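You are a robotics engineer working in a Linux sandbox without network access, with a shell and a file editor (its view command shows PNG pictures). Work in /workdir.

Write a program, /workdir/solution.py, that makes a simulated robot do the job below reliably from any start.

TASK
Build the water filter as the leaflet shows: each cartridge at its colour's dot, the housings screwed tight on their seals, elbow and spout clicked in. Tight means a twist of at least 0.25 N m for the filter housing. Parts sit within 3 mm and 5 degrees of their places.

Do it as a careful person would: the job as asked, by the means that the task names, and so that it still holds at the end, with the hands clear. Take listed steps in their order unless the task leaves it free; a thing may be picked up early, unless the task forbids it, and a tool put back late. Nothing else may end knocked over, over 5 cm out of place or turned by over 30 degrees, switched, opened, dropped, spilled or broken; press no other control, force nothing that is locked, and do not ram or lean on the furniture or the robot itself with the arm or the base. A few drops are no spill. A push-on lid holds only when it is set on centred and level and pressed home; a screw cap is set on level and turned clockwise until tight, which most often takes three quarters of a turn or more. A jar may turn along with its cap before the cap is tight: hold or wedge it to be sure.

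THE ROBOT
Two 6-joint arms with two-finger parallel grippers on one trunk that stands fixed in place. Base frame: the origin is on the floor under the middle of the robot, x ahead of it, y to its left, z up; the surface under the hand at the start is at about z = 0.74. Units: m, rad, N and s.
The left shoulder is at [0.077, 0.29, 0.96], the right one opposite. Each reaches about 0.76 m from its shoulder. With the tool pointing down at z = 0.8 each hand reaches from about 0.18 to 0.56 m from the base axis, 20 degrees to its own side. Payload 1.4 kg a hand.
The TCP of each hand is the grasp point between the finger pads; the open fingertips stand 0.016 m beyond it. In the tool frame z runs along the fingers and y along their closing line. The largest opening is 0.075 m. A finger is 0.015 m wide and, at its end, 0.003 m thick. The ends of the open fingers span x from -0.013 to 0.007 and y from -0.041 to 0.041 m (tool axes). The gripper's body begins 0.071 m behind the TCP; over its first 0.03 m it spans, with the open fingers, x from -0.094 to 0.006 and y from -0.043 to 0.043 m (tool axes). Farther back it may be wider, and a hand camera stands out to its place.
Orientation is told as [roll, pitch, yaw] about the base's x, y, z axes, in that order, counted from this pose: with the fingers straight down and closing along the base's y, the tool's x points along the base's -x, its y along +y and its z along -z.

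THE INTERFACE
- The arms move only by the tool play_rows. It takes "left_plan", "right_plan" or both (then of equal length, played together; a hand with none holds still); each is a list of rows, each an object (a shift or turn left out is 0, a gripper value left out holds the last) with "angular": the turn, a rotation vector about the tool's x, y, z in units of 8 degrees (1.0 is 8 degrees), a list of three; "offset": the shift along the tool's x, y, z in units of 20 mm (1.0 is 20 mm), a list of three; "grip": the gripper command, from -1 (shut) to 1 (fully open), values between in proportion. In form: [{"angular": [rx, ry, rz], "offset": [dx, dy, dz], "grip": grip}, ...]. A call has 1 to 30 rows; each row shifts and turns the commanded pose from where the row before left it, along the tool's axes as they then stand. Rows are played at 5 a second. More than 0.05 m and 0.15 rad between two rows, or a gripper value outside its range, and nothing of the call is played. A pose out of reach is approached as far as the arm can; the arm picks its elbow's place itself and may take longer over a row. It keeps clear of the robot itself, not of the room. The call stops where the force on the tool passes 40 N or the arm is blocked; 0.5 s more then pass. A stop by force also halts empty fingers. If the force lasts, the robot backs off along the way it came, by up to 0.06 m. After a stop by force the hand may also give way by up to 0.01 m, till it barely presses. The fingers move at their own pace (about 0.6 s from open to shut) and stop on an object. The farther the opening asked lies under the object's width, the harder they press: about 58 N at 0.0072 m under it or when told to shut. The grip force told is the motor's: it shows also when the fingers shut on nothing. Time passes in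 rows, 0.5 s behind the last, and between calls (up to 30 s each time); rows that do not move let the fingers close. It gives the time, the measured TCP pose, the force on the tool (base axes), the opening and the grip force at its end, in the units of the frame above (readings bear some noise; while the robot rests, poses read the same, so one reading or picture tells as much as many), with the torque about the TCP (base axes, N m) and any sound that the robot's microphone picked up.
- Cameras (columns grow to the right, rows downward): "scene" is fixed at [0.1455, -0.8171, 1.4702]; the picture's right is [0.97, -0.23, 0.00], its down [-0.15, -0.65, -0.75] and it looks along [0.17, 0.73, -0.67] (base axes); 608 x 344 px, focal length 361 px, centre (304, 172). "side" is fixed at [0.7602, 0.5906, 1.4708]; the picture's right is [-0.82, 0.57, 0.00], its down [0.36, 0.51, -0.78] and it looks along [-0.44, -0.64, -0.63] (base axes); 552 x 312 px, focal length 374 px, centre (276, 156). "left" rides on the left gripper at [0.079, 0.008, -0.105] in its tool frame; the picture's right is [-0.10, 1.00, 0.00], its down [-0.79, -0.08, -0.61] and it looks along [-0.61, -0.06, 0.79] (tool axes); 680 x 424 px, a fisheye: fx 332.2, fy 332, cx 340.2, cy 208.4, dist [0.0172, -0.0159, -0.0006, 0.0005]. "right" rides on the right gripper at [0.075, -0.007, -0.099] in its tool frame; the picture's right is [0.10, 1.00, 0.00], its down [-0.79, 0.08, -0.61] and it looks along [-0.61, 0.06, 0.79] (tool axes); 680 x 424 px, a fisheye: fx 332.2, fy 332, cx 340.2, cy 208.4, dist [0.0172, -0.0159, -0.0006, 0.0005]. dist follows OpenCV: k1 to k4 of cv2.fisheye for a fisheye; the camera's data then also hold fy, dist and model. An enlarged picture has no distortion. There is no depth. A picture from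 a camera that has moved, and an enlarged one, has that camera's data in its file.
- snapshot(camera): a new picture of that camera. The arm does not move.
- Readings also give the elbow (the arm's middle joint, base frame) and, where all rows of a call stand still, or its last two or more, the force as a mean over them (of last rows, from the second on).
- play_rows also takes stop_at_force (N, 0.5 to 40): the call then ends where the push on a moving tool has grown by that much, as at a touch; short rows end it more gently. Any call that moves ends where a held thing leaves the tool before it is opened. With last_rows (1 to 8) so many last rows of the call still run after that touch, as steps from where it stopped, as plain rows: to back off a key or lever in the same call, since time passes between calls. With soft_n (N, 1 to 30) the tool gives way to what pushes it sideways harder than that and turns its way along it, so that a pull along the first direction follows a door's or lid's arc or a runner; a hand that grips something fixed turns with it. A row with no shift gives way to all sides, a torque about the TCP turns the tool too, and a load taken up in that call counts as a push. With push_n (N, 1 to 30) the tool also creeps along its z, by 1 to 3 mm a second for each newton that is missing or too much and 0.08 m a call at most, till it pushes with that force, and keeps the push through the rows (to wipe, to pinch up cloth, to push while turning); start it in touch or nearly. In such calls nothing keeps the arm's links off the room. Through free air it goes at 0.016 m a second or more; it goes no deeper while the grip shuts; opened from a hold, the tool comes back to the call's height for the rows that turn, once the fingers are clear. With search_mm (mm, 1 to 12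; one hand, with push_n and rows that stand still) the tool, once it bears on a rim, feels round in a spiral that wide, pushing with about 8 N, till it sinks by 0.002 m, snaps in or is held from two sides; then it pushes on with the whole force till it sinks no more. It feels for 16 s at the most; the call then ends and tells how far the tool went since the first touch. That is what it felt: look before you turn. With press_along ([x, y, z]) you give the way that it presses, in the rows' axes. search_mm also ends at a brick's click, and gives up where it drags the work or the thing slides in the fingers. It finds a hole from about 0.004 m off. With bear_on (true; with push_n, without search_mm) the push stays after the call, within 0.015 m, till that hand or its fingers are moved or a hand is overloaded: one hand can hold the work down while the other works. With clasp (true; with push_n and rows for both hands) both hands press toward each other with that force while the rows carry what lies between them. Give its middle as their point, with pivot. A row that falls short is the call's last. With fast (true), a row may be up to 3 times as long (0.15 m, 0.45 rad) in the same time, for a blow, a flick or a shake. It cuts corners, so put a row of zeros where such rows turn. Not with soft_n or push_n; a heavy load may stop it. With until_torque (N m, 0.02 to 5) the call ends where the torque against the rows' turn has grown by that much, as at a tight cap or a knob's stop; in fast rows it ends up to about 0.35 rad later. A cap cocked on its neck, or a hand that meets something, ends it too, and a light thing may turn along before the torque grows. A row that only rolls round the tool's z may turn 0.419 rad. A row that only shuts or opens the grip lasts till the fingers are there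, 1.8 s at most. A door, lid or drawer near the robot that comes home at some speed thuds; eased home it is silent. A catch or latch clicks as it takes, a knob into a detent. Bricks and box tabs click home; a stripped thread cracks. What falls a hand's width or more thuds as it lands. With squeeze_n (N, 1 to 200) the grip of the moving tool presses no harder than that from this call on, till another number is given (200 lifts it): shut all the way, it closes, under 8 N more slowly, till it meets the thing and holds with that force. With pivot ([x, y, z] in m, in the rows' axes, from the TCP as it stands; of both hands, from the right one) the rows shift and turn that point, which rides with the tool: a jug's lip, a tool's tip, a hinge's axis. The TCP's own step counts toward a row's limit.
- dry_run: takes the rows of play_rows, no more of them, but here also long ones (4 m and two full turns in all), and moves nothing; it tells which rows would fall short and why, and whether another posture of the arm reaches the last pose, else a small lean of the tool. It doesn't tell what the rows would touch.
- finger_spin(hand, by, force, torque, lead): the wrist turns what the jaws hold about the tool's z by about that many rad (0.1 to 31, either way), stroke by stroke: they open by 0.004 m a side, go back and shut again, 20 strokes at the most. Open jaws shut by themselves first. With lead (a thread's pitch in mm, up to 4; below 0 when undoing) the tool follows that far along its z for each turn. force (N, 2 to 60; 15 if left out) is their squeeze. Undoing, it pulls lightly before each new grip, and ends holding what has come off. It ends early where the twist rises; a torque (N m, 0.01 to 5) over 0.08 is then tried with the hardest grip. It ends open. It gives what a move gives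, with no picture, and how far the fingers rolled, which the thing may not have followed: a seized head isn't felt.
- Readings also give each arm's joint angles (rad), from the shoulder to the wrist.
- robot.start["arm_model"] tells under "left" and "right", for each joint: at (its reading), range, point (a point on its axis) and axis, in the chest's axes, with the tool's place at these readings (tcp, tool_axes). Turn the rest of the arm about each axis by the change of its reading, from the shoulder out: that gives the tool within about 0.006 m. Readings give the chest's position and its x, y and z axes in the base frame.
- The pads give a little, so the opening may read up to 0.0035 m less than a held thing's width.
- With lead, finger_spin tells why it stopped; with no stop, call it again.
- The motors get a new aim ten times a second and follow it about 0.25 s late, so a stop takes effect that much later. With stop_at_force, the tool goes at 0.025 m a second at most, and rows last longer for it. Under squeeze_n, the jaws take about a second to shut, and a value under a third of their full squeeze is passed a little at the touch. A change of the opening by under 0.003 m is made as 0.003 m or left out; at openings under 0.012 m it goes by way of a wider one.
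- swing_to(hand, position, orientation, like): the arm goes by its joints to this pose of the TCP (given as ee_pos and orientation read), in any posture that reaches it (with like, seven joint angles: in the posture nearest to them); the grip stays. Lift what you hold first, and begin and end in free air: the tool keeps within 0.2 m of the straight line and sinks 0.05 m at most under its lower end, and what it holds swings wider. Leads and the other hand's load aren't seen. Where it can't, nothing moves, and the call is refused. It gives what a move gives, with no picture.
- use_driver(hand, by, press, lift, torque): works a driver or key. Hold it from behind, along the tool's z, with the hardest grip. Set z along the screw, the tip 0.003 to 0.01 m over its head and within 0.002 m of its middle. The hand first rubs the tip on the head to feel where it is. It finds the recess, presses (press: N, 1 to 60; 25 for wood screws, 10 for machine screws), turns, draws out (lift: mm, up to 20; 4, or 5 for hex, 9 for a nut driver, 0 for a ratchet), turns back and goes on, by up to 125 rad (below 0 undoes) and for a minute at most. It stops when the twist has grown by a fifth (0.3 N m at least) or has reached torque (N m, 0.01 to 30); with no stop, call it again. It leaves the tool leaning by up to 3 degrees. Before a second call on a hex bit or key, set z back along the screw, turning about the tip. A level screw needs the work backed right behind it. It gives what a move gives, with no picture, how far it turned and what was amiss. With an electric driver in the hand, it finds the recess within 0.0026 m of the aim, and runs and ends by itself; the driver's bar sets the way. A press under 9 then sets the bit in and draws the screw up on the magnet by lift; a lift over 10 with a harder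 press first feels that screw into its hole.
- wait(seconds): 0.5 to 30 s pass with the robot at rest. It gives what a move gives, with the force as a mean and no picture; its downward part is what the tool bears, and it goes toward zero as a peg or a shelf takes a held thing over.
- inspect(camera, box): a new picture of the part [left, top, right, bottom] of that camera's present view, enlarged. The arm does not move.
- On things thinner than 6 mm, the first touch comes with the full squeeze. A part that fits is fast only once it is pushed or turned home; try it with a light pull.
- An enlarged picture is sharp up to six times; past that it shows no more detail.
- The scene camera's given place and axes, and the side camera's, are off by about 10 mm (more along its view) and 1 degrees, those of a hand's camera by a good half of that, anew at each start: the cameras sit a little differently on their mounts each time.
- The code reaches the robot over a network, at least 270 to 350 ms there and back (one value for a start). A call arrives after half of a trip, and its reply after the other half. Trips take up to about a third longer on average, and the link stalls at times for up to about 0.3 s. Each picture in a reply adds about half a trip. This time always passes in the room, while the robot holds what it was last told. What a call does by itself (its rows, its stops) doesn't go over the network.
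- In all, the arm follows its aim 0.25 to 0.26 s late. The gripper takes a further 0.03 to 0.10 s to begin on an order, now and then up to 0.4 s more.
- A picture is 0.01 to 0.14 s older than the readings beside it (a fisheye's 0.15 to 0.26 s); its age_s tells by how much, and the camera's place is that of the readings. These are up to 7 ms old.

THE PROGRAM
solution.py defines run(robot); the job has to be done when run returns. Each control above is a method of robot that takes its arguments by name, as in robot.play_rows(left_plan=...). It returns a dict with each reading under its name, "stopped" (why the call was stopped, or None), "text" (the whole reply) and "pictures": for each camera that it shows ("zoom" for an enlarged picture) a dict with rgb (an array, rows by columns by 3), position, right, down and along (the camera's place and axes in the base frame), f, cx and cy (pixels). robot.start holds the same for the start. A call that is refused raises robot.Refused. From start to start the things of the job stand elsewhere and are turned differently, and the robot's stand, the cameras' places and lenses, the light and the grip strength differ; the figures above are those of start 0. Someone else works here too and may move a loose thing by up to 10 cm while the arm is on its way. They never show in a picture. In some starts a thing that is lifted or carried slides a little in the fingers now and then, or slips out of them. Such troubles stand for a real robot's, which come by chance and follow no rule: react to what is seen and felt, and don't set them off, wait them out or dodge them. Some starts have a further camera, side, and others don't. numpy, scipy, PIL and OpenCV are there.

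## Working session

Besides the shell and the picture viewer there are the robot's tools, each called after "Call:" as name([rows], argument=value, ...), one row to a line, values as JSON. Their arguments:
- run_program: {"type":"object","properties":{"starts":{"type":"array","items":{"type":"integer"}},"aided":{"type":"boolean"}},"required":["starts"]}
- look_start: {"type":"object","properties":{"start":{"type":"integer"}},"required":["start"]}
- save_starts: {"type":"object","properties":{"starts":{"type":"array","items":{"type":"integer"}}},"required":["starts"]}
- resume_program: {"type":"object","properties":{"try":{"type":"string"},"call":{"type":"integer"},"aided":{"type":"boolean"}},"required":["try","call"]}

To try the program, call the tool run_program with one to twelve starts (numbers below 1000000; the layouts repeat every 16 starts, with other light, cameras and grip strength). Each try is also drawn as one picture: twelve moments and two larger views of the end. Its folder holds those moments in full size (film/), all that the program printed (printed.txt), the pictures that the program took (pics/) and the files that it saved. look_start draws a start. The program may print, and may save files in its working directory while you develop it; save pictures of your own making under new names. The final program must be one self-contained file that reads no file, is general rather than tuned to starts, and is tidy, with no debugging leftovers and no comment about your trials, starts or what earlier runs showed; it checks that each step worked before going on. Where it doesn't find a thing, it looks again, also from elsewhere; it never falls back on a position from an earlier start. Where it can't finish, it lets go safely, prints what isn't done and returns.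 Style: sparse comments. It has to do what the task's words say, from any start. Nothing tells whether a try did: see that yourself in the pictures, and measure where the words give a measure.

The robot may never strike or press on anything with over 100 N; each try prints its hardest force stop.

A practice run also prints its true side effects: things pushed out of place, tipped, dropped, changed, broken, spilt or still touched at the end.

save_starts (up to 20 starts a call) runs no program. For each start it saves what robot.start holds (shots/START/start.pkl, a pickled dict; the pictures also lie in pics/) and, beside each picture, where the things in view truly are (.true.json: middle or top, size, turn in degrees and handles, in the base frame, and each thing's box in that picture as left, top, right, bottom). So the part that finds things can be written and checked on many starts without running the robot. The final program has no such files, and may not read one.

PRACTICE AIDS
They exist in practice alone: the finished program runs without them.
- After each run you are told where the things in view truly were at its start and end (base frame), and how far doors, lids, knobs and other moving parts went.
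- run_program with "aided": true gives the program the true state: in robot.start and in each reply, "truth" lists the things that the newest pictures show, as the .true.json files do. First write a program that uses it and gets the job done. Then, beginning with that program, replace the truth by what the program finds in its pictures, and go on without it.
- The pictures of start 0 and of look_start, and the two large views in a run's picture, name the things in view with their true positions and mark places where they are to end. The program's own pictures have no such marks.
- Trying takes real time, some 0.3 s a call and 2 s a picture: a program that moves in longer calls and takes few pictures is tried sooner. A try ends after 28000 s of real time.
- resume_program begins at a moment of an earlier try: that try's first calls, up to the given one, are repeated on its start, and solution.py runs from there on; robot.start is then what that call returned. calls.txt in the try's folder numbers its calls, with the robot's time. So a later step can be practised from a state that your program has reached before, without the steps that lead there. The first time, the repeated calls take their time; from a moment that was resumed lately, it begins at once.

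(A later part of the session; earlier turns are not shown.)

```bash
cd /workdir && cat src/h_job.py src/j_plan.py src/dev1.py exp5.py mk.sh
```

```text
# ---------------------------------------------------------------- looking and getting about

WORK_AREA = np.stack(grid(np.arange(0.18, 0.72, 0.04), np.arange(-0.62, 0.63, 0.04), [TABLE + 0.02]), 1)
UNSEEN = [box([0.15, -1, 0.7], [0.9, 1, 0.865]),
          Solid(shift([0.57, 0, TABLE]) @ spin(0.63, EY) @ shift([0.2, 0, 0.17]), [0.2, 0.6, 0.17])]


class Cell(Rig):
    """The robot among the things that it knows of."""

    def __init__(self, robot):
        super().__init__(robot)
        self.things, self.unseen = [], UNSEEN

    def solids(self, skip=()):
        known = [t for t in self.things if t.T is not None and t not in skip and all(a.held is not t for a in self.arms)]
        return self.unseen + [s.moved(t.T) for t in known for s in t.solids]

    def parked(self, arm):
        return arm.chain.ik(tool_down([0.27, 0.43 * arm.side, 1.06], 0.4 * arm.side, 0.3))

    def space(self, arm, skip=(), alone=False, berth=0.0, **shape):
        """alone: as it is once the other arm is parked; berth: more room for that arm."""
        other = self.other(arm)
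        places, radii = other.balls(self.parked(other) if alone else other.q)
        return Space(arm, self.solids(skip), (places, radii + berth), **shape)

    def go(self, arm, q, skip=(), make_way=True):
        """Takes the arm through free air to these joint angles."""
        space, other = self.space(arm, skip), self.other(arm)
        if joint_length(q - arm.q) > 0.12:
            arm.trim = np.zeros(6)
        in_way = arm_gaps(*arm.balls(q), *space.other) < 0.02
        way = None if in_way and make_way else space.route(arm.q, q, self.rng)
        if way is None and make_way and joint_length(other.q - self.parked(other)) > 0.03:
            self.park(other)
            return self.go(arm, q, skip, False)
        if way is None:
            way = space.route(arm.q, q, self.rng, room=0.008)
        if way is None:
            raise Trouble(f'no free way for the {arm.name} arm')
        legs = [np.linspace(a, b, int(joint_length(b - a) / 0.1) + 2)[1:] for a, b in zip(way[:-1], way[1:])]
        self.follow(arm, np.vstack([np.vstack([leg, leg[-1]]) for leg in legs]))

    def park(self, arm):
        if joint_length(arm.q - self.parked(arm)) > 0.03:
            self.go(arm, self.parked(arm), make_way=False)

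    def viewpoints(self, space, targets, near, far, low=0.15, count=250):
        """Joint angles of free poses whose camera looks at one of the targets, and the cameras' poses."""
        arm, rng, n = space.arm, self.rng, 30 * count
        targets = np.atleast_2d(targets)
        up, azimuth = rng.uniform(low, 1, n), rng.uniform(-np.pi, np.pi, n)
        back = np.stack([np.sqrt(1 - up ** 2) * np.cos(azimuth), np.sqrt(1 - up ** 2) * np.sin(azimuth), up], 1)
        eye = targets[rng.integers(len(targets), size=n)] + back * rng.uniform(near, far, (n, 1))
        cameras = frame(-back, rng.normal(size=(n, 3)), eye) @ spin(-0.22, EX)
        q = arm.chain.ik(cameras @ inv(arm.mount))
        keep = np.flatnonzero((arm.chain.margin(q) > 0.06) & (np.abs(q[:, 0]) < 1.4))[:2 * count]
        keep = keep[space.clearance(q[keep]) > 0.025][:count]
        return q[keep], cameras[keep]

    def scan(self, cells, count, near=0.28, far=0.4):
        """Pictures that show these places, each from several sides."""
        options, shown = [], []
        for arm in self.arms:
            if arm.held:
                continue
            q, cameras = self.viewpoints(self.space(arm, alone=True), cells, near, far, low=0.6)
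            block_gripper(arm.lens, inv(arm.mount), OPEN)
            p = apply(inv(cameras), cells)
            depth = np.linalg.norm(p, axis=-1)
            ray = unit(cameras[:, None, :3, 3] - cells)
            worth = arm.lens.clear(arm.lens.pixel(p), depth) * np.minimum(1, near / depth) ** 2 * ray[..., 2]
            sides = np.maximum(0, 0.35 + ray[..., :2] @ np.array([[1, -1, 0, 0], [0, 0, 1, -1]]))
            options += [(arm, each) for each in q]
            shown.append(worth[..., None] * sides)
        shown, total, chosen = np.concatenate(shown), 0, []
        for _ in range(min(count, len(options))):
            both = total + shown
            best = (np.sqrt(both).sum((1, 2)) + 2 * np.sqrt(both.sum(2)).sum(1)).argmax()
            total, shown[best] = both[best], 0
            chosen.append(options[best])
        return self.visit(chosen)

    def visit(self, stops, at=None, size=0.1):
        """A picture from each of these (arm, joint angles) that can be got to."""
        views = []
        for arm in self.arms:
            own = [q for a, q in stops if a is arm]
            while own:
                q = own.pop(int(np.argmin([joint_length(q - arm.q) for q in own])))
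                try:
                    self.go(arm, q)
                except Trouble:
                    continue
                views.append(self.look(arm, at, size))
        return views

    def calibrate(self, views):
        """Finds the base, and learns from its pictures where the hands and their cameras truly are."""
        for arm in self.arms:
            own = [v for v in views if v.arm is arm]
            fit_mount(arm, own[:6])
        base, sightings = None, {}
        for attempt in range(4):
            for view in views:
                view.T = camera_pose(view)
            if base is None:
                base = find_base(views)
            if base is None:
                views += self.scan(WORK_AREA[np.abs(WORK_AREA[:, 1]) < 0.3], 4)
                continue
            base = self.learn(views, sightings, base)
            wanted = [(arm, q) for arm in self.arms for q in self.new_postures(arm, base, sightings)]
            if not wanted:
                break
            views += self.visit(wanted)
            base = self.learn(views, sightings, base)
        if base is None:
            raise Trouble('the base was not found')
        for view in views:
            view.T = camera_pose(view)
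        return base

    def learn(self, views, sightings, base):
        for doubt in (1.0, 0.5):
            for view in views:
                view.T = camera_pose(view)
                if view not in sightings and shown_points(view, base, base_outline) > 70:
                    X, fit = sight_base(view, base, doubt)
                    if fit.share > 0.65 and fit.count > 70:
                        sightings[view] = view, X, fit.info
            base = calibrate(self.arms, list(sightings.values()), base)
        return base

    def new_postures(self, arm, base, sightings):
        """Looks at the base from postures unlike those that it was seen from."""
        known = [view.reading for view in sightings if view.arm is arm]
        if len(known) >= 8:
            return []
        q, _ = self.viewpoints(self.space(arm, alone=True), apply(base, SEATS + EZ * 0.03), 0.2, 0.32, low=0.5)
        chosen = []
        for _ in range(min(9 - len(known), len(q))):
            apart = np.linalg.norm((q[:, None] - np.array(known + chosen + [arm.q])) * [1, 1, 1, 1, 1, 0.5], axis=-1)
            chosen.append(q[apart.min(1).argmax()])
        return chosen


# ---------------------------------------------------------------- choosing holds

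TURNS = spin(np.radians(np.arange(0, 360, 10)))
BACK = 0.04
NO_LOAD = np.zeros((0, 4))


def backed(tool, distance=BACK):
    return tool @ shift(-distance * EZ)


def raised(T, height):
    return shift(height * EZ) @ T


def opening(part, width):
    return np.minimum(width + part.play, OPEN)


class Planner(Watch):
    """Chooses how to take a part so that it can be put in its place, if need be by way of the other hand."""

    def stances(self, arm, part, at, holds, rise, slack=0.0, turning=0.0):
        """For each hold of a part at this pose: its least cost, and the part's pose (turned, if round) for it."""
        poses = at @ TURNS if part.round else at[None]
        tools = (poses[:, None] @ holds.poses).reshape(-1, 4, 4)
        width, cost = (np.tile(each, len(poses)) for each in (holds.width, holds.cost))
        steps = [tools, backed(tools), raised(tools, rise), backed(tools, BACK / 2), raised(tools, rise / 2)]
        q = np.array([arm.chain.ik(T) for T in steps])
        margin = arm.chain.margin(q).min(0)
        cost = np.where(margin > 0.09 - 20 * slack, cost + 0.6 * np.exp(-np.maximum(margin, 0) / 0.12), np.inf)
        other = self.other(arm)
        parked, solids = other.balls(self.parked(other), load=NO_LOAD), self.solids([part])
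        for each in np.unique(width):
            for k, (own, span) in enumerate([(1, 1), (1, 1), (0, 0), (1, 1), (0, 0)]):
                some = np.flatnonzero((width == each) & np.isfinite(cost))
                space = Space(arm, solids + [solid.moved(at) for solid in part.solids] * own, parked,
                              opening(part, each) if span else each, NO_LOAD)
                room = space.clearance(q[k, some])
                cost[some] += np.where(room > part.room - slack, 0.1 * np.exp(-np.maximum(room, 0) / 0.003), np.inf)
        cost = cost.reshape(len(poses), -1) + np.reshape(turning, (-1, 1))
        return cost.min(0), poses[cost.argmin(0)]

    def meetings(self, giver, part, gives, takes, rounds=3):
        """Hand-overs found by trying: rows of (cost, giver's hold, giver's tool pose, taker's hold, its grasp)."""
        taker, rng, found = self.other(giver), self.rng, []
        solids = self.solids([part])
        tools = pose(Rotation.random(9000, random_state=rng).as_matrix(),
                     rng.uniform([0.28, -0.14, 0.9], [0.52, 0.14, 1.12], (9000, 3)))
        q = giver.chain.ik(tools)
        keep = giver.chain.margin(q) > 0.15
        tools, q = tools[keep], q[keep]
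        keep = Space(giver, solids, None, OPEN, NO_LOAD).clearance(q) > 0.015
        tools, q = tools[keep], q[keep]
        chance = lambda holds: unit(np.exp(-(holds.cost - holds.cost.min()) / 0.6) ** 0.5) ** 2
        if not np.isfinite(gives.cost.min() + takes.cost.min()):
            return found
        for _ in range(rounds):
            n = 15000
            i, j, k = rng.choice(len(gives.cost), n, p=chance(gives)), rng.choice(len(takes.cost), n, p=chance(takes)), rng.integers(len(q), size=n)
            grasps = (TURNS[rng.integers(len(TURNS), size=n)] if part.round else np.eye(4)) @ takes.poses[j]
            places = tools[k] @ inv(gives.poses[i])
            taken = places @ grasps
            steps = np.array([q[k], giver.chain.ik(backed(tools[k])), taker.chain.ik(taken), taker.chain.ik(backed(taken))])
            margin = np.minimum(giver.chain.margin(steps[:2]).min(0), taker.chain.margin(steps[2:]).min(0))
            cost = gives.cost[i] + takes.cost[j] + 0.6 * np.exp(-np.maximum(margin, 0) / 0.12)
            live = np.flatnonzero(margin > 0.08)[:1500]
            widths = opening(part, gives.width[i])[:, None], opening(part, takes.width[j])[:, None]
            for a, b in ((0, 2), (1, 2), (0, 3)):
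                one, two = giver.balls(steps[a, live], widths[0][live], NO_LOAD), taker.balls(steps[b, live], widths[1][live], NO_LOAD)
                load = apply(places[live], part.balls[:, :3]), part.balls[:, 3]
                room = np.min([arm_gaps(*one, *two), ball_gaps(*load, *two) + 0.002, ball_gaps(*load, *one) + 0.002,
                               solid_gaps(*load, TRUNK + solids) - 0.02,
                               solid_gaps(two[0][:, 4:], two[1][4:], TRUNK + solids) - 0.01], 0)
                cost[live] += 0.3 * np.exp(-np.maximum(room, 0) / 0.004)
                live = live[room > 0.003]
            found += [(cost[m], i[m], tools[k[m]], j[m], grasps[m]) for m in live]
        return sorted(found, key=lambda meeting: meeting[0])

    def by_way_of(self, giver, part, takes):
        """For each hold of the giver: the cost of handing over to one of these holds, and of what follows."""
        cost = np.full(len(part.holds.cost), np.inf)
        for total, i, *_ in self.meetings(giver, part, part.holds, part.holds.costing(takes), 6):
            cost[i] = min(cost[i], total + 1.0)
        return cost

    def best_pick(self, part, ends):
        """The hand, grasp and width with which to take a part; ends: the cost of each hold at its seat."""
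        picks = {arm: self.stances(arm, part, part.T, part.holds, 0.03) for arm in self.arms}
        options = [(cost, arm, k) for arm in self.arms for k, cost in enumerate(picks[arm][0] + ends[arm])]
        for passes in (1, 2):
            if min(option[0] for option in options) < 0.8 + 1.2 * passes:
                break
            for arm in self.arms:
                if np.isfinite(picks[arm][0].min()):
                    onward = ends[self.other(arm)] if passes == 1 else self.by_way_of(self.other(arm), part, ends[arm])
                    found = self.meetings(arm, part, part.holds.costing(picks[arm][0]), part.holds.costing(onward))
                    options += [(cost + 1.0, arm, k) for cost, k, *_ in found[:1]]
        cost, arm, k = min(options, key=lambda option: option[0])
        if not np.isfinite(cost):
            raise Trouble(f'no way was found to take the {part.name}')
        part.T = picks[arm][1][k]
        return arm, part.holds.poses[k], part.holds.width[k]

    def best_meeting(self, giver, part, hold, ends):
        """The giver's tool pose, and the taker's grasp and width, for the next hand-over."""
        taker = self.other(giver)
        found = self.meetings(giver, part, hold, part.holds.costing(ends[taker]), 5)
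        found = found or self.meetings(giver, part, hold, part.holds.costing(self.by_way_of(taker, part, ends[giver])), 5)
        if not found:
            raise Trouble(f'no way was found to pass the {part.name} to the other hand')
        _, _, tool, k, grasp = found[0]
        return tool, grasp, part.holds.width[k]
import pickle, time, base64, zlib, traceback
np.set_printoptions(precision=4, suppress=True, linewidth=200)
LOG=[]; NOTE=open('note.txt','w') if 'NOFILE' not in globals() else None; NCALL=[0]
def note(*a):
    print(f'[{NCALL[0]}]',*a,file=NOTE,flush=True)
def packview(v):
    d={k:x for k,x in v.__dict__.items() if k not in ('soft','blocked','cache','arm')}
    d['arm']=v.arm.name; d['rgb']=cv2.imencode('.png',v.rgb)[1]
    return d
def drawfit(fit,name):
    out={}
    for view,place,rows,uv,n in fit.outlines():
        im=out.setdefault(id(view),view.rgb[:,:,::-1].copy())
        if len(rows):
            d,g=best_edges(*edge_peaks(view,uv,n,rows,2*view.zoom**.5),0,2*view.zoom**.5)
            for p,dd,gg in zip(uv,d,g):
                cv2.circle(im,tuple(int(round(a*4)) for a in p),5,(0,255,0) if abs(dd)<1.2 and gg>0.25 else (0,0,255),-1,cv2.LINE_AA,2)
    ims=list(out.values()); h=max(i.shape[0] for i in ims)
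    cv2.imwrite(f'f{NCALL[0]:03d}_{name}.jpg',np.hstack([cv2.copyMakeBorder(i,0,h-i.shape[0],0,0,0) for i in ims]))
class Spy:
    def __init__(s,robot): s.r=robot; s.start=robot.start; s.Refused=robot.Refused; s.job=None; s.truth=None
    def __getattr__(s,name):
        def f(**k):
            NCALL[0]+=1
            r=getattr(s.r,name)(**k)
            if r.get('truth'): s.truth=r['truth']
            LOG.append(dict(n=NCALL[0],wall=time.time(),cpu=time.process_time(),name=name,k={a:(len(b) if a.endswith('plan') else b) for a,b in k.items()},r={a:b for a,b in r.items() if a not in('pictures',)}))
            if r.get('stopped'): note('STOPPED',r['stopped'])
            if r.get('sound') or r.get('sounds'): note('SOUND',r.get('sound') or r.get('sounds'))
            return r
        return f
def plain(o,job,top=False):
    if not top:
        if any(o is a for a in job.arms): return ('@arm',o.name)
        if any(o is t for t in job.things): return ('@thing',[o is t for t in job.things].index(True))
    if isinstance(o,(list,tuple)): return ('@seq',type(o).__name__,[plain(x,job) for x in o])
    if isinstance(o,dict): return ('@dict',[(plain(k,job),plain(v,job)) for k,v in o.items()])
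    if type(o).__name__ in globals() and hasattr(o,'__dict__'):
        d={k:v for k,v in o.__dict__.items() if k not in('robot','fit','cache','soft','blocked','rgb','views') and not callable(v)}
        return ('@obj',type(o).__name__,{k:plain(v,job) for k,v in d.items()})
    return o
def revive(o,job):
    if isinstance(o,tuple):
        if o[0]=='@arm': return job.arms[HANDS.index(o[1])]
        if o[0]=='@thing': return job.things[o[1]]
        if o[0]=='@seq': return (list if o[1]=='list' else tuple)(revive(x,job) for x in o[2])
        if o[0]=='@dict': return {revive(k,job):revive(v,job) for k,v in o[1]}
        if o[0]=='@obj':
            x=globals()[o[1]].__new__(globals()[o[1]]); x.__dict__.update({k:revive(v,job) for k,v in o[2].items()})
            if o[1]=='View': x.blocked=np.full((x.h,x.w),9.,np.float32)
            return x
    return o
def save(job):
    S=dict(n=NCALL[0],job=plain(job,job,True),arms=[plain(a,job,True) for a in job.arms],things=[plain(t,job,True) for t in job.things])
    open(f'ck{NCALL[0]:04d}.pkl','wb').write(zlib.compress(pickle.dumps(S))); note('CHECKPOINT')
def load(cls,robot,data):
    S=pickle.loads(zlib.decompress(data)); job=cls.__new__(cls); NCALL[0]=S['n']
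    job.arms=[Arm.__new__(Arm) for _ in HANDS]; job.things=[globals()[t[1]].__new__(globals()[t[1]]) for t in S['things']]
    for x,o in zip(job.arms+job.things,S['arms']+S['things']): x.__dict__.update({k:revive(v,job) for k,v in o[2].items()})
    for a in job.arms: a.__dict__.setdefault('trim',np.zeros(6))
    for t in job.things: t.__dict__.setdefault('mounted',False)
    job.__dict__.update({k:revive(v,job) for k,v in S['job'][2].items() if k not in('arms','things')}); job.robot=robot
    return job
def begin(cls,robot):
    robot=Spy(robot)
    job=load(cls,robot,base64.b64decode(STATE)) if 'STATE' in globals() else cls(robot)
    play=job.play
    def played(arm,aims,*a,**k):
        try: return play(arm,aims,*a,**k)
        finally: LOG[-1].update(arm=arm.name,aim=np.array(aims)[-1],reading=arm.reading.copy(),T=arm.T,J=arm.motors.jacobian(arm.reading,arm.motors.fk(arm.reading)[:3,3]))
    job.play=played
    return job
def true_of(job,name,cam='scene'):
    """true things by name, in the true base's frame (mm), with yaw"""
    r=job.call('snapshot',camera=cam); th=r.get('truth') or []
    b=[t for t in th if 'base' in t['name']]
    if b: job.trueB=pose(rot(EZ*np.radians(b[0]['yaw'])),b[0]['centre'][:2]+[.74])
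    return [(t['name'][:14],(apply(inv(job.trueB),t['centre'])*1000).round(1).tolist(),t.get('yaw'),t.get('size')) for t in th if name in t['name']]
def finish():
    pickle.dump(LOG,open('log.pkl','wb'))
SHOTS=[]
def shot(c,at,flush=False,size=.045):
    ims=[c.look(a,at,size).rgb[:,:,::-1] for a in c.arms]; SHOTS.append(cv2.resize(np.vstack(ims),(300,600),interpolation=cv2.INTER_AREA))
    if flush: cv2.imwrite(f's{NCALL[0]:03d}.jpg',np.hstack(SHOTS)); SHOTS.clear()
def run(robot):
    c=begin(Job,robot)
    try:
        for k in range(3):
            c.fit_seal(c.seals[k],SEATS[k]); note([x[1] for x in true_of(c,'seal')])
        save(c)
        for k in range(3):
            c.fit_cartridge(next(p for p in c.cartridges if p.shade==c.dots[k]),SEATS[k]); note([x[1] for x in true_of(c,'cartr')])
        save(c)
    except Exception: note(traceback.format_exc()); print('EXC'); save(c)
    finish()
#!/bin/sh
# mk.sh [-c checkpoint.pkl] extra files
cd /workdir
if [ "$1" = "-c" ]; then python -c "import base64,sys;print('STATE=',base64.b64encode(open(sys.argv[1],'rb').read()))" $2 > tmp/state.py; shift; shift; S=tmp/state.py; fi
cat src/[a-z]_*.py $S "$@" > solution.py && python -m py_compile solution.py
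```

```bash
cd /workdir && cat src/i_see.py src/g_cal.py
```

```text
# ---------------------------------------------------------------- keeping track of the things

class Watch(Cell):
    """Knows where the things of the job are."""

    def __init__(self, robot):
        super().__init__(robot)
        self.base, self.leaflet, self.rest = Base('base'), Leaflet('leaflet'), Rest('wooden rest')
        self.seals = [Seal('seal') for _ in SEATS]
        self.cartridges = [Cartridge('cartridge') for _ in SEATS]
        self.housings = [Housing('housing') for _ in SEATS]
        self.elbow, self.spout = Elbow('elbow'), Spout('spout')
        self.things = [self.base, self.leaflet, *self.cartridges, *self.seals, self.elbow, *self.housings,
                       self.spout, self.rest]
        self.dots = None

    def missing(self):
        return [t for t in self.things if t.T is None]

    def survey(self):
        views = self.scan(WORK_AREA, 16)
        self.base.T = self.calibrate(views)
        self.search(views)
        dots = apply(self.base.T, SEATS * [1, 0, 0] + [0, DOT_Y, PLATE[2]])
        self.dots = colour_names([colour_at(views, dot + ball_ring(0, 0.004, 0, 5)[:, :3]) for dot in dots])
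        shades = [colour_at(views, apply(c.T, ball_ring(0.085, 0.0135, 0, 8)[:, :3])) for c in self.cartridges]
        for cartridge, shade in zip(self.cartridges, colour_names(shades)):
            cartridge.name, cartridge.shade = f'{shade} cartridge', shade

    def search(self, views):
        """Looks in these pictures, and then in more, till every thing is found."""
        for attempt in range(4):
            self.unseen = UNSEEN if self.leaflet.T is None else UNSEEN[:1]
            chart = Chart(views)
            for kind in dict.fromkeys(type(t) for t in self.missing()):
                self.seek(chart, [t for t in self.missing() if type(t) is kind])
            if not self.missing():
                self.unseen = []
                return
            views += self.scan(WORK_AREA, 10)
        raise Trouble('not found: ' + ', '.join(t.name for t in self.missing()))

    def seek(self, chart, wanted):
        kind = wanted[0]
        others = lambda: [t for t in self.things if t.T is not None and not self.holder(t)
                          and {type(t), type(kind)} != {Seal, Rest}]
        free = ~footprint(others(), 0.008) & (chart.X[:, None] > 0.16) & (np.abs(chart.Y) < 0.66)
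        if kind is self.leaflet:
            free &= chart.X[:, None] > self.base.T[0, 3]
        doubtful = []

        def accept(T):
            thing = wanted.pop(0)
            thing.T = T
            free[footprint([thing], 0.012)] = False

        for score, guess in islice(chart.guesses(kind, free), 8 + 5 * len(wanted)):
            share, T = locate(kind, chart.views, guess)
            if share > kind.sure and not self.overlaps(kind, T, others()):
                accept(T)
            else:
                doubtful.append((score * share, share, T))
            if not wanted:
                return
        for _, share, T in sorted(doubtful, key=lambda d: -d[0])[:2 + len(wanted)]:
            if wanted and share > 0.3 and not self.overlaps(kind, T, others()):
                share, T = locate(kind, self.close_looks(kind, T, 2), T) if isinstance(kind, Part) else (1, T)
                if share > kind.sure - 0.15:
                    accept(T)

    def overlaps(self, thing, T, others):
        inner = [(T @ solid.T)[:3, 3] for solid in thing.solids] + [apply(T, thing.middle)]
        return any(solid.moved(t.T).distance(np.array(inner)).min() < -0.001 for t in others for solid in t.solids)

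    def holder(self, thing):
        return next((arm for arm in self.arms if arm.held is thing), None)

    def in_sight(self, arm, cameras, points, skip=()):
        """For each camera pose, the share of the points that nothing hides."""
        eyes = cameras[:, :3, 3]
        block_gripper(arm.lens, inv(arm.mount), arm.width)
        p = apply(inv(cameras), points)
        shown = arm.lens.clear(arm.lens.pixel(p), np.linalg.norm(p, axis=-1))
        arm.lens.blocked[:] = 9
        rays = points[:, None] + unit(eyes[:, None] - points)[:, :, None] * np.arange(0.012, 0.17, 0.012)[:, None]
        other = self.other(arm)
        places, radii = other.balls(other.q, load=np.zeros((0, 4)))
        rays = rays.reshape(-1, *rays.shape[2:])
        zero = np.zeros(rays.shape[1])
        known = [solid for solid in self.solids(skip) if solid not in self.unseen]
        free = np.minimum(solid_gaps(rays, zero, known), ball_gaps(rays, zero, places, radii + 0.002)) > 0
        return (shown & free.reshape(shown.shape)).mean(1)

    def good_view(self, arm, points, skip, unlike=(), near=0.17, far=0.36, low=0.3, alone=False):
        """The worth and joint angles of a look at these points, from a side unlike those given."""
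        middle = points.mean(0)
        q, cameras = self.viewpoints(self.space(arm, alone=alone, berth=0.02), middle, near, far, low, 200)
        if not len(q):
            return 0.0, None
        way = cameras[:, :3, 3] - middle
        worth = self.in_sight(arm, cameras, points, skip) ** 2 * (near / np.linalg.norm(way, axis=1)) ** 0.5
        for side in unlike:
            worth *= np.linalg.norm(np.cross(unit(way), unit(side)), axis=1) ** 2
        worth *= 1 - 0.15 * np.minimum(joint_length(q - arm.q), 1)
        return worth.max(), q[worth.argmax()]

    def close_looks(self, thing, T, count):
        """Enlarged pictures of what lies at T, from several sides."""
        points, views = apply(T, thing.balls[::len(thing.balls) // 6 + 1, :3]), []
        for _ in range(count):
            unlike = [view.T[:3, 3] - points.mean(0) for view in views]
            options = [(*self.good_view(arm, points, [thing], unlike, low=0.6, alone=True), arm)
                       for arm in self.arms if not arm.held]
            worth, q, arm = max(options, key=lambda option: option[0])
            if worth > 0:
                views += self.visit([(arm, q)], apply(T, thing.middle), thing.reach + 0.025)
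        return views

    def find_again(self, thing):
        """Looks for a thing that isn't where it was, first near that place."""
        last, thing.T = apply(thing.T, thing.middle), None
        near = np.linalg.norm((WORK_AREA - last)[:, :2], axis=1) < 0.2
        self.unseen = UNSEEN[:1]
        self.search(self.scan(WORK_AREA[near] if near.any() else WORK_AREA, 6))

    def move_base(self, T):
        for thing in self.things:
            if thing.mounted:
                thing.T = T @ inv(self.base.T) @ thing.T
        self.base.T = T

    def near(self, point, but=None):
        return [t for t in self.things if t not in (self.base, but) and t.T is not None and norm(t.T[:3, 3] - point) < 0.3]

    def register(self, views, at, doubt=1.0):
        """A fit of the base in these pictures: x[6:9] moves the base, and six more for each picture its camera."""
        spread = np.r_[[1e-6] * 6, np.array([0.0015, 0.0015, 0.005]) * doubt, np.tile([0.0012] * 3 + [0.004] * 3, len(views))]
        base, outline = self.base.T, behind(self.base.outline, self.base.T, self.near(at))
        error = lambda x, k: shift(at) @ nudge(x[6 * k + 9:6 * k + 15]) @ shift(-at)
        fit = Fit([(view, outline, lambda x, k=k, view=view: inv(error(x, k) @ view.T) @ base @ flat_move(x[6:9]))
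                   for k, view in enumerate(views)], spread)
        if doubt > 1:
            fit.search(20).search(10)
        fit.search(5).refine((3, 2))
        fit.error, fit.base = error, base
        return fit

    def adopt(self, fit):
        """Takes over what such a fit says of the base and of the arms."""
        self.move_base(fit.base @ flat_move(fit.x[6:9]))
        for k, view in enumerate(fit.views):
            arm, view.T = view.arm, fit.error(fit.x, k) @ view.T
            arm.trim = arm.trim + np.nan_to_num(arm.chain.ik(fit.error(fit.x, k) @ arm.T) - arm.q)

    def sight_base(self, views, at):
        """Such a fit, tried more widely where the base is not where it was."""
        fit = self.register(views, at)
        if fit.share < 0.55:
            wide = self.register(views, at, 6)
            fit = wide if wide.share > fit.share + 0.05 else fit
        note('base', round(fit.share, 2), fit.count, fit.x[6:] * 1e3)
        if fit.share < 0.4:
            drawfit(fit, 'lostbase')
            raise Lost(self.base)
        fit.views = views
        return fit

    def gauge(self, arm, views, at=None, doubt=1.0):
        """Refines how a part sits in the hand, whose own picture is the first; with at, also against the base there."""
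        part, tool, grasp = arm.held, arm.T, arm.grasp
        part.T = tool @ inv(grasp)
        spread = np.array([0.002, 0.0008, 0.002, 0.015, 0.04, 0.015]) * doubt
        if not part.round:
            spread[3:] = np.maximum(spread[3:], 0.05 * doubt * np.abs(grasp[2, :3]))
        held = lambda x: tool @ nudge(x[:6]) @ inv(grasp)
        outline = behind(part.outline, part.T, self.near(part.T[:3, 3], part) + [self.base])
        if at is None:
            fit = Fit([(views[0], outline, lambda x: inv(views[0].T) @ held(x))], spread)
        else:
            known = self.sight_base(views, at)
            terms = [(view, outline, lambda x, k=k, view=view: inv(known.error(x, k) @ view.T) @ known.error(x, 0) @ held(x))
                     for k, view in enumerate(views)]
            fit = Fit(terms + known.terms, np.r_[spread, known.spread[6:]], known.x)
        fit.search(8 * doubt ** 0.5).search(4).refine((3, 2, 2))
        note('gauge', round(fit.share, 2), fit.count, fit.x[:6] * 1e3, fit.x[6:15] * 1e3)
        drawfit(fit, 'gauge')
        if at is not None:
            known.x = fit.x
            self.adopt(known)
        arm.grasp = grasp @ inv(nudge(fit.x[:6]))
        part.T = arm.T @ inv(arm.grasp)
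        return fit

    def on_base(self, part, views, guesses, spread):
        """The share of a part's outline that these registered pictures show, and its pose."""
        def laid(T, reach):
            outline = behind(part.outline, T, self.near(T[:3, 3], part) + [self.base], 0.0003)
            fit = Fit([(view, outline, lambda x, view=view: inv(view.T) @ T @ nudge(x)) for view in views], spread)
            fit.search(reach).refine((3, 2, 2))
            return fit, T @ nudge(fit.x)

        fits = [laid(laid(T, 8)[1], 4) for T in guesses]
        fit, T = max(fits, key=lambda each: each[0].share * each[0].count ** 0.25)
        note('on base', part.name, [round(f.share, 2) for f, _ in fits], fit.count, twist(inv(self.base.T) @ T) * 1e3)
        drawfit(fit, 'onbase')
        return fit.share, T


# ---------------------------------------------------------------- calibration

def flat_move(x):
    """A shift along the table and a turn about the upright."""
    return pose(rot(EZ * x[2]), (x[0], x[1], 0))


def root(info):
    values, vectors = np.linalg.eigh(info)
    return np.sqrt(np.maximum(values, 0))[:, None] * vectors.T


def twist(T):
    return np.concatenate([T[..., :3, 3], rotvec(T)], -1)


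def fit_mount(arm, views):
    """Where the camera sits on the hand, from the outline of the open fingers."""
    tool = inv(arm.mount)
    for view in views:
        view.blocked[:] = 9
    terms = [(v, lambda eye, v=v: finger_outline(eye, v.width), lambda x: nudge(x) @ tool) for v in views]
    fits = []
    for depth in (0.0, -0.007, 0.007):
        fit = Fit(terms, [0.006] * 3 + [0.006] * 3, [0, 0, depth, 0, 0, 0])
        fit.coarse(40, together=True)
        fits.append(fit.refine((10, 8, 6, 4, 3, 2)))
    best = max(fits, key=lambda fit: fit.share)
    arm.mount = inv(nudge(best.x) @ tool)
    arm.fingers = arm.mount.copy(), best.info / len(views) + np.diag(best.spread ** -2)
    for view in views:
        block_gripper(view, inv(arm.mount), view.width)
    return best.share


def camera_pose(view):
    arm = view.arm
    return arm.chain.fk(view.reading + arm.error(view.reading, view.sense)) @ arm.mount


def sight_base(view, base, doubt=1.0):
    """The base's pose in one camera's frame, with the fit that tells how sure it is."""
    X = inv(camera_pose(view)) @ base
    fit = Fit([(view, base_outline, lambda x: nudge(x) @ X)], np.array([0.008] * 3 + [0.05] * 3) * doubt)
    if doubt > 0.3:
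        fit.coarse(40 * doubt, 3)
    fit.refine((10, 8, 6, 4, 3, 2, 2) if doubt > 0.3 else (5, 4, 3, 2, 2))
    return nudge(fit.x) @ X, fit


def calibrate(arms, sightings, base):
    """Joint errors, camera mounts and the base's pose that best explain (view, base in camera, info)."""
    per_arm = np.r_[[0.012] * 3, 0.035, 0.035, 0.045, 1e-6, 0.0007, 0.0007, [0.003] * 3,
                    0.0015, 0.0015, 0.002, 0.004, 0.004, 1e-6, [0.01] * 6, [0.0008] * 6]
    spread = np.r_[per_arm, per_arm, 0.05, 0.05, 0.3]
    floor = np.diag([0.0004] * 3 + [0.002] * 3) ** 2
    sets = []
    for arm in arms:
        own = [s for s in sightings if s[0].arm is arm]
        q = np.array([s[0].reading for s in own]).reshape(-1, 6)
        weights = [root(np.linalg.inv(np.linalg.inv(s[2] + 100 * np.eye(6)) + floor)) for s in own]
        sense, found = np.array([s[0].sense for s in own]), np.array([s[1] for s in own])
        sets.append((q, arm.weight_torque(q) if own else q, sense, found, np.array(weights)))

    def misses(x):
        prior, seen = [(x / spread)[-3:]], [np.zeros((0, 6))]
        for arm, e, (q, torque, sense, found, weights) in zip(arms, x[:-3].reshape(2, -1), sets):
            prior += [e[:18] / per_arm[:18], root(arm.fingers[1]) @ e[18:24], e[24:] / per_arm[24:]]
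            if len(q):
                true = q + e[:6] + (FLEX + e[6:12]) * torque - (BACKLASH + e[24:]) * sense
                tool = arm.footing(e[12:18]) @ arm.motors.fk(true)
                X = nudge(e[18:24]) @ inv(tool @ arm.fingers[0]) @ base @ flat_move(x[-3:])
                seen.append((weights @ twist(X @ inv(found))[..., None])[..., 0])
        return np.concatenate(prior), np.vstack(seen)

    x = np.zeros(len(spread))
    for scale in (1e5, 1e3, 100, 30, 15, 15):
        prior, r = misses(x)
        flat = lambda prior, seen: np.r_[prior, (seen / np.sqrt(1 + dot(r, r) / scale)[:, None]).ravel()]
        J = np.stack([(flat(*misses(x + d)) - flat(prior, r)) * 1e3 for d in np.diag(spread * 1e-3)], 1)
        x = x - spread * np.linalg.solve(J.T @ J, J.T @ flat(prior, r))
    for arm, e in zip(arms, x[:-3].reshape(2, -1)):
        arm.offset, arm.flex, arm.backlash = e[:6], FLEX + e[6:12], np.maximum(BACKLASH + e[24:], 0)
        arm.mount = arm.fingers[0] @ inv(nudge(e[18:24]))
        arm.chain = Chain(arm.model, arm.footing(e[12:18]) @ arm.chest)
    return base @ flat_move(x[-3:])
```

```bash
cd /workdir && ls runs/030_start20 && grep -v '\] sink' runs/030_start20/note.txt | cut -c1-220 | head -70; cat tmp/mm.py tmp/lib.py tmp/ed.py
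```

```text
calls.txt
ck0238.pkl
f051_gauge.jpg
f056_gauge.jpg
f068_onbase.jpg
f090_onbase.jpg
f107_onbase.jpg
f121_gauge.jpg
f126_gauge.jpg
f137_onbase.jpg
f155_onbase.jpg
f180_onbase.jpg
f199_onbase.jpg
f220_onbase.jpg
film
film.png
log.pkl
note.txt
pics
printed.txt
s086.jpg
s103.jpg
s151.jpg
s175.jpg
s195.jpg
s216.jpg
s237.jpg
solution.py
[43] pick seal left 0.84 [-1.7474  0.233   0.    ]
[49] seize [ 0.6115  0.1397 -0.0402 -1.4818 -1.4338  2.8405] 0.0042 0.004
[51] gauge 0.73 60 [  0.6423   0.2436  -0.9029  -5.6223 -26.2333  -0.5226] []
[56] base 0.79 359 [ 1.3187  0.8672 -5.4504  1.1374 -2.1926 -1.5364  1.407   2.6952 -4.8433 -1.1532  2.2162 -3.6882 -4.3221  3.651   4.9135]
[56] gauge 0.74 483 [-1.1842 -1.6441 -0.402  -3.1068 -2.8175  3.7346] [ 1.327   0.8853 -5.3295  1.1464 -2.2122 -1.5504  1.5506  2.7219 -4.7797]
[62] lasso [23.4039 -0.1487 52.8503]
[63] lasso [25.9201 -0.2953 52.0763]
[68] base 0.78 353 [-0.1564 -0.8985  1.779  -0.1912  0.1545  0.8634 -1.3761 -0.493   3.1809  0.7677 -0.2453  0.6191 -3.2347 -3.0943 -3.7227]
[68] on base seal [0.26, 0.64, 0.56, 0.07, 0.19, 0.61] 110 [-91.5713   7.5897  38.9003 281.443  -88.5323  -8.7655]
[68] press left -0.2616679198361975 0.0009879426746088773 [-0.0852  0.0309  0.0504] [ 0.2241  0.1294 -0.9659]
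[72] base 0.73 163 [ 0.3232 -0.2566  0.0858  0.1604  0.2098  0.4175 -0.3865 -0.2445  0.0224]
[84] left -0.0028644855318563645 0.0
[90] base 0.55 301 [ 0.5793  0.6053  0.304   0.5952 -1.3984 -0.1717 -0.2246 -0.1968 -1.5127 -0.9894  1.7621 -0.1413 -0.2472 -0.2127  0.8864]
[90] on base seal [0.39, 0.41, 0.36, 0.39, 0.43, 0.41] 91 [-91.5341   7.0216  34.1611  -7.49   -15.0143   0.5968]
[90] press left -0.16268537499292246 0.0013115865702548733 [-0.0676 -0.0041  0.0386] [ 0.1294 -0.2241 -0.9659]
[94] base 0.84 271 [-1.6587 -0.1003  2.9629  0.0838 -1.0602 -0.472   0.3507  3.6681 -1.8926]
[101] left -0.003270848623400213 0.0
[107] base 0.8 350 [-0.0167 -0.1021 -2.2429  0.3378  0.4661  0.1257 -0.3121  0.2841 -0.9374 -0.2722 -0.4754 -2.9427 -7.514  -0.4223  2.4415]
[107] on base seal [0.66, 0.61, 0.51, 0.61, 0.18, 0.41] 88 [-92.2005   6.8079  29.5744 -10.4706   0.2507  -0.0139]
[108] [[-92.9, 7.6, 32.0], [68.7, -134.2, 11.0], [158.7, -133.8, 11.0]]
[112] pick seal left 0.75 [-4.1989  0.458   0.    ]
[119] seize [-2.744  -3.2032 -1.5234  7.8938 -7.6787 -0.6045] 0.0042 0.004
[121] gauge 0.69 54 [ -1.8453  -0.111   -1.5076   6.6022 -17.0661  -3.8869] []
[126] base 0.77 316 [-0.155   0.5389 -0.7422  0.5214 -0.7883 -0.2294  0.4039  1.1463 -3.6667 -0.8643  0.6825 -2.6574 -5.2089  3.6209  4.1469]
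[126] gauge 0.71 436 [-1.2757 -0.4379  0.3683 -7.0732  5.203   0.2638] [-0.1648  0.5388 -0.7596  0.4984 -0.8288 -0.2515  0.7348  0.8465 -3.7642]
[131] lasso [23.7223  0.5284 52.5717]
[132] lasso [25.0285  0.3476 52.132 ]
[137] base 0.73 237 [-0.3913 -0.1484 -0.3817 -0.7101  0.0714 -0.2043 -0.1823  1.908  -1.5484  0.8098 -0.3201 -1.4268 -4.3963 -0.5867  1.8183]
[137] on base seal [0.64, 0.51, 0.67, 0.15, 0.4, 0.63] 94 [  -0.0604    7.5581   37.0807  228.5987 -123.6079  -26.2728]
[137] press left -0.22277931676403406 0.0011034705776240858 [0.0129 0.0285 0.0477] [ 0.1294 -0.2241 -0.9659]
[141] base 0.72 153 [ 0.2081  0.0873  0.4413 -0.0583  0.1322 -0.5193  1.1277  1.6663 -0.3187]
[149] left -0.0028086913460816376 0.0
[155] base 0.68 255 [ 0.1603 -0.1127 -2.4461  0.2263 -0.2158  0.5827  0.6682 -0.2694 -0.7187 -0.156   0.3197 -2.0084 -4.0674 -0.0497  2.2753]
[155] on base seal [0.04, 0.07, 0.08, 0.61, 0.53, 0.08] 121 [   0.8277   11.2646   40.5149 -315.2082  152.0543    7.2276]
[155] press left -0.20102740563277988 0.0011193224375999158 [-0.0089 -0.0101  0.0534] [-0.0755 -0.0436 -0.9962]
[159] base 0.71 212 [ 1.0914  0.0479 -0.0259 -0.0417  0.6979 -1.1071  1.7762 -0.5281  0.135 ]
[173] left -0.008015422946495043 0.0
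[180] base 0.69 363 [-0.6285 -0.6637 -0.9692 -0.0638 -0.7642  1.1825 -1.4901 -2.0439 -1.5304  0.495   0.3688  3.2759  2.446  -4.5319  2.1865]
[180] on base seal [0.09, 0.08, 0.11, 0.58, 0.56, 0.13] 125 [   0.2961   11.2564   40.0866 -319.2174  128.6556    9.1833]
[180] press left -0.24921801369101104 0.0012539254780231505 [-0.0075 -0.011   0.0528] [-0.0755 -0.0436 -0.9962]
[184] base 0.66 215 [ 0.8833  0.2071 -1.1607 -0.1409  0.5633 -0.2887  3.0601  0.5005  0.8333]
[193] left -0.006736441089104872 0.0
[199] base 0.69 350 [-0.6586 -0.6616  1.3948  0.2914 -0.6242  0.3486 -1.8068 -2.3285 -1.8627  0.1378  0.2085  2.932   1.1797 -5.8351  1.0073]
[199] on base seal [0.19, 0.12, 0.09, 0.57, 0.49, 0.14] 124 [   0.3861   10.6625   39.4637 -309.6951   95.4854   12.6529]
[199] press left -0.25081824236458145 0.0012666479336840828 [-0.0076 -0.0118  0.0517] [-0.0755 -0.0436 -0.9962]
[203] base 0.68 214 [ 0.368   0.7476 -0.7182 -0.4819  0.2282 -0.3962  0.8847  2.0568  0.453 ]
[214] left -0.007605121454676067 0.0
[220] base 0.65 364 [-0.361  -0.3339 -1.226   0.8877 -0.302   0.6617 -3.0581 -1.8174 -0.3801 -0.6707  0.0741  1.345  -0.2024  0.9066  1.1855]
[220] on base seal [0.09, 0.11, 0.11, 0.59, 0.5, 0.09] 124 [  -0.0245   10.5571   39.9721 -305.7124  110.9306    9.8903]
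[220] press left -0.24930878881230314 0.0012422274571215809 [-0.0079 -0.0119  0.0522] [-0.0755 -0.0436 -0.9962]
[224] base 0.67 210 [ 0.4147  0.6815  0.7483 -0.4396  0.2596 -0.3057  3.0597  1.7049 -0.4776]
[235] left -0.006559567386431597 0.0
[238] Traceback (most recent call last):
  File "solution.py", line 2287, in run
    c.fit_seal(c.seals[k],SEATS[k]); note([x[1] for x in true_of(c,'seal')])
    ~~~~~~~~~~^^^^^^^^^^^^^^^^^^^^^
  File "solution.py", line 2145, in fit_seal
    raise Trouble('a seal does not lie flat')
<run_path>.Trouble: a seal does not lie flat

[238] CHECKPOINT
import sys,cv2,numpy as np
fs=sys.argv[2:]; W=int(sys.argv[1])
ims=[cv2.imread(f) for f in fs]; ims=[cv2.resize(i,None,fx=min(1,W/i.shape[1]),fy=min(1,W/i.shape[1]),interpolation=cv2.INTER_AREA) for i in ims]
rows=[[]];w=0
for i in ims:
    if w+i.shape[1]>1560 and rows[-1]: rows.append([]); w=0
    rows[-1].append(i); w+=i.shape[1]
R=[np.hstack([cv2.copyMakeBorder(i,0,max(j.shape[0] for j in r)-i.shape[0],0,0,0) for i in r]) for r in rows]
cv2.imwrite('/workdir/tmp/m.png',np.vstack([cv2.copyMakeBorder(r,0,0,0,max(x.shape[1] for x in R)-r.shape[1],0) for r in R]))
import pickle,glob,json,time,sys
exec(''.join(open('/workdir/src/'+f).read() for f in sorted(__import__('os').listdir('/workdir/src')) if f[1]=='_'))
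np.set_printoptions(precision=4,suppress=True,linewidth=200)
def draw(fit,sc=1.0,ims=None):
    out=[]
    for k,(view,place,rows,uv,n) in enumerate(fit.outlines()):
        im=cv2.resize(view.rgb[:,:,::-1].copy(),None,fx=sc,fy=sc,interpolation=cv2.INTER_CUBIC) if ims is None else ims[k]
        if len(rows):
          d,g=best_edges(*edge_peaks(view,uv,n,rows,2*view.zoom**.5),0,2*view.zoom**.5)
          for p,dd,gg in zip(uv,d,g):
            cv2.circle(im,tuple(int(round(((a+.5)*sc-.5)*4)) for a in p),5,(0,255,0) if abs(dd)<1.2 and gg>0.25 else (0,0,255),-1,cv2.LINE_AA,2)
        out.append(im)
    return out
def mont(ims,cols=2,name='tmp/m.png',sc=1):
    h=max(i.shape[0] for i in ims); w=max(i.shape[1] for i in ims)
    ims=[cv2.copyMakeBorder(i,0,h-i.shape[0],0,w-i.shape[1],0) for i in ims]
    while len(ims)%cols: ims.append(ims[0]*0)
    m=np.vstack([np.hstack(ims[i:i+cols]) for i in range(0,len(ims),cols)])
    cv2.imwrite(name,cv2.resize(m,None,fx=sc,fy=sc,interpolation=cv2.INTER_AREA))
def toolT(d,h): return pose(Rotation.from_euler('xyz',d[h+'_orientation']).as_matrix()@DOWN,d[h+'_ee_pos'])

def oldviews(run,arms):
    out=[]
    for l in pickle.load(open(run+'/log.pkl','rb'))['log']:
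        if l['cam'] not in HANDS: continue
        a=arms[HANDS.index(l['cam'])]; a.read(l['read']); v=View(l['pic']); v.arm,v.reading,v.width,v.tag,v.truth=a,a.reading.copy(),a.width,l['tag'],l['truth']; out.append(v)
    return out
def unpack(d,arms):
    v=View.__new__(View); v.__dict__.update(d); v.rgb=cv2.imdecode(d['rgb'],1); v.arm=arms[HANDS.index(d['arm'])]
    v.soft=cv2.GaussianBlur(v.rgb.astype(np.float32),(0,0),.7); v.blocked=np.full((v.h,v.w),9.,np.float32); v.cache={}; v.sense=getattr(v,'sense',np.zeros(6))
    block_gripper(v,inv(v.arm.mount),v.width); return v
def survey(run):
    D=pickle.load(open(run+'/survey.pkl','rb')); arms=[Arm(h,D['start']) for h in HANDS]
    th={}
    for ts in D['truth']:
        for t in ts or []: th[t['name'],tuple(t['centre'])]=t
    return arms,[unpack(d,arms) for d in D['views']],list(th.values()),D

def calibrated(run):
    import os
    arms,V,th,D=survey(run); f=run+'/cal2.pkl'
    if not os.path.exists(f):
        for a in arms: fit_mount(a,[v for v in V if v.arm is a][:6])
        for v in V: v.T=camera_pose(v)
        c=Cell.__new__(Cell); c.arms=arms; S={}; B=c.learn(V,S,D['B']); B=c.learn(V,S,B)
        pickle.dump(([(a.offset,a.flex,a.mount,a.chain.__dict__,a.fingers) for a in arms],B),open(f,'wb'))
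    C,B=pickle.load(open(f,'rb'))
    for a,c in zip(arms,C):
        a.offset,a.flex,a.mount,_,a.fingers=c; a.chain=Chain.__new__(Chain); a.chain.__dict__.update(c[3])
    for v in V: v.T=camera_pose(v); v.blocked[:]=9; block_gripper(v,inv(v.arm.mount),v.width)
    b=[t for t in th if 'base' in t['name']][0]; G=B@inv(pose(rot(EZ*np.radians(b['yaw'])),b['centre'][:2]+[.74]))
    for t in th: t['p']=apply(G,t['centre']); t['a']=np.radians(t['yaw'])+np.arctan2(G[1,0],G[0,0])
    return arms,V,th,B

def offline(run,cls=None):
    """a planner with things placed from the survey pictures (cached)"""
    import os
    arms,V,th,B=calibrated(run); D=pickle.load(open(run+'/survey.pkl','rb'))
    class R: start=D['start']
    c=(cls or Planner)(R); c.left,c.right=c.arms=arms; c.base.T=B; f=run+'/things.pkl'
    for a in arms: a.reading=c.parked(a); a.width=OPEN
    if not os.path.exists(f):
        c.close_looks=lambda *a:V; c.scan=lambda *a:[]
        try: c.search(V)
        except Trouble as e: print(e)
        dots = apply(B, SEATS * [1, 0, 0] + [0, DOT_Y, PLATE[2]])
        print(run,colour_names([colour_at(V, d + ball_ring(0, 0.004, 0, 5)[:, :3]) for d in dots]),end=' ')
        sh=colour_names([colour_at(V, apply(k.T, ball_ring(0.085, 0.0135, 0, 8)[:, :3])) for k in c.cartridges])
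        for k,s in zip(c.cartridges,sh): k.name=s+' '+k.name
        for t in c.things[1:]:
            if t.T is not None:
                m=apply(t.T,t.middle if t is not c.leaflet else [.0965,0,0]); print(round(1000*min(norm((m-u['p'])[:2]) for u in th if t.name.split()[0] in u['name'])),end=' ')
        print(flush=True)
        pickle.dump([(t.name,t.T) for t in c.things],open(f,'wb'))
    for t,(n,T) in zip(c.things,pickle.load(open(f,'rb'))): t.name,t.T=n,T
    c.unseen=[]
    return c
RUNS=sorted(glob.glob('runs/009_start*'))+sorted(glob.glob('runs/010_start*'))
def zooms(f):
    D=pickle.load(open(f,'rb')); A=[type('A',(),dict(mount=D['mount'][h],name=h)) for h in HANDS]
    return [unpack(d,A) for d in D['views']],D
NOFILE=1
exec(open('/workdir/src/dev1.py').read())
def note(*a): print(*a)
def ck(f,cls=None): return load(cls or globals().get('Job',Hands),None,open(f,'rb').read())
def sub(f,a,b):
    f='/workdir/src/'+f; s=open(f).read(); assert s.count(a)==1,(f,a,s.count(a)); open(f,'w').write(s.replace(a,b))
def cut(f,a,b,new):
    """replace from a up to (not including) b; b None: to the end"""
    f='/workdir/src/'+f; s=open(f).read(); assert s.count(a)==1,(f,a,s.count(a)); i=s.index(a); j=len(s) if b is None else s.index(b,i+1); open(f,'w').write(s[:i]+new+s[j:])
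```

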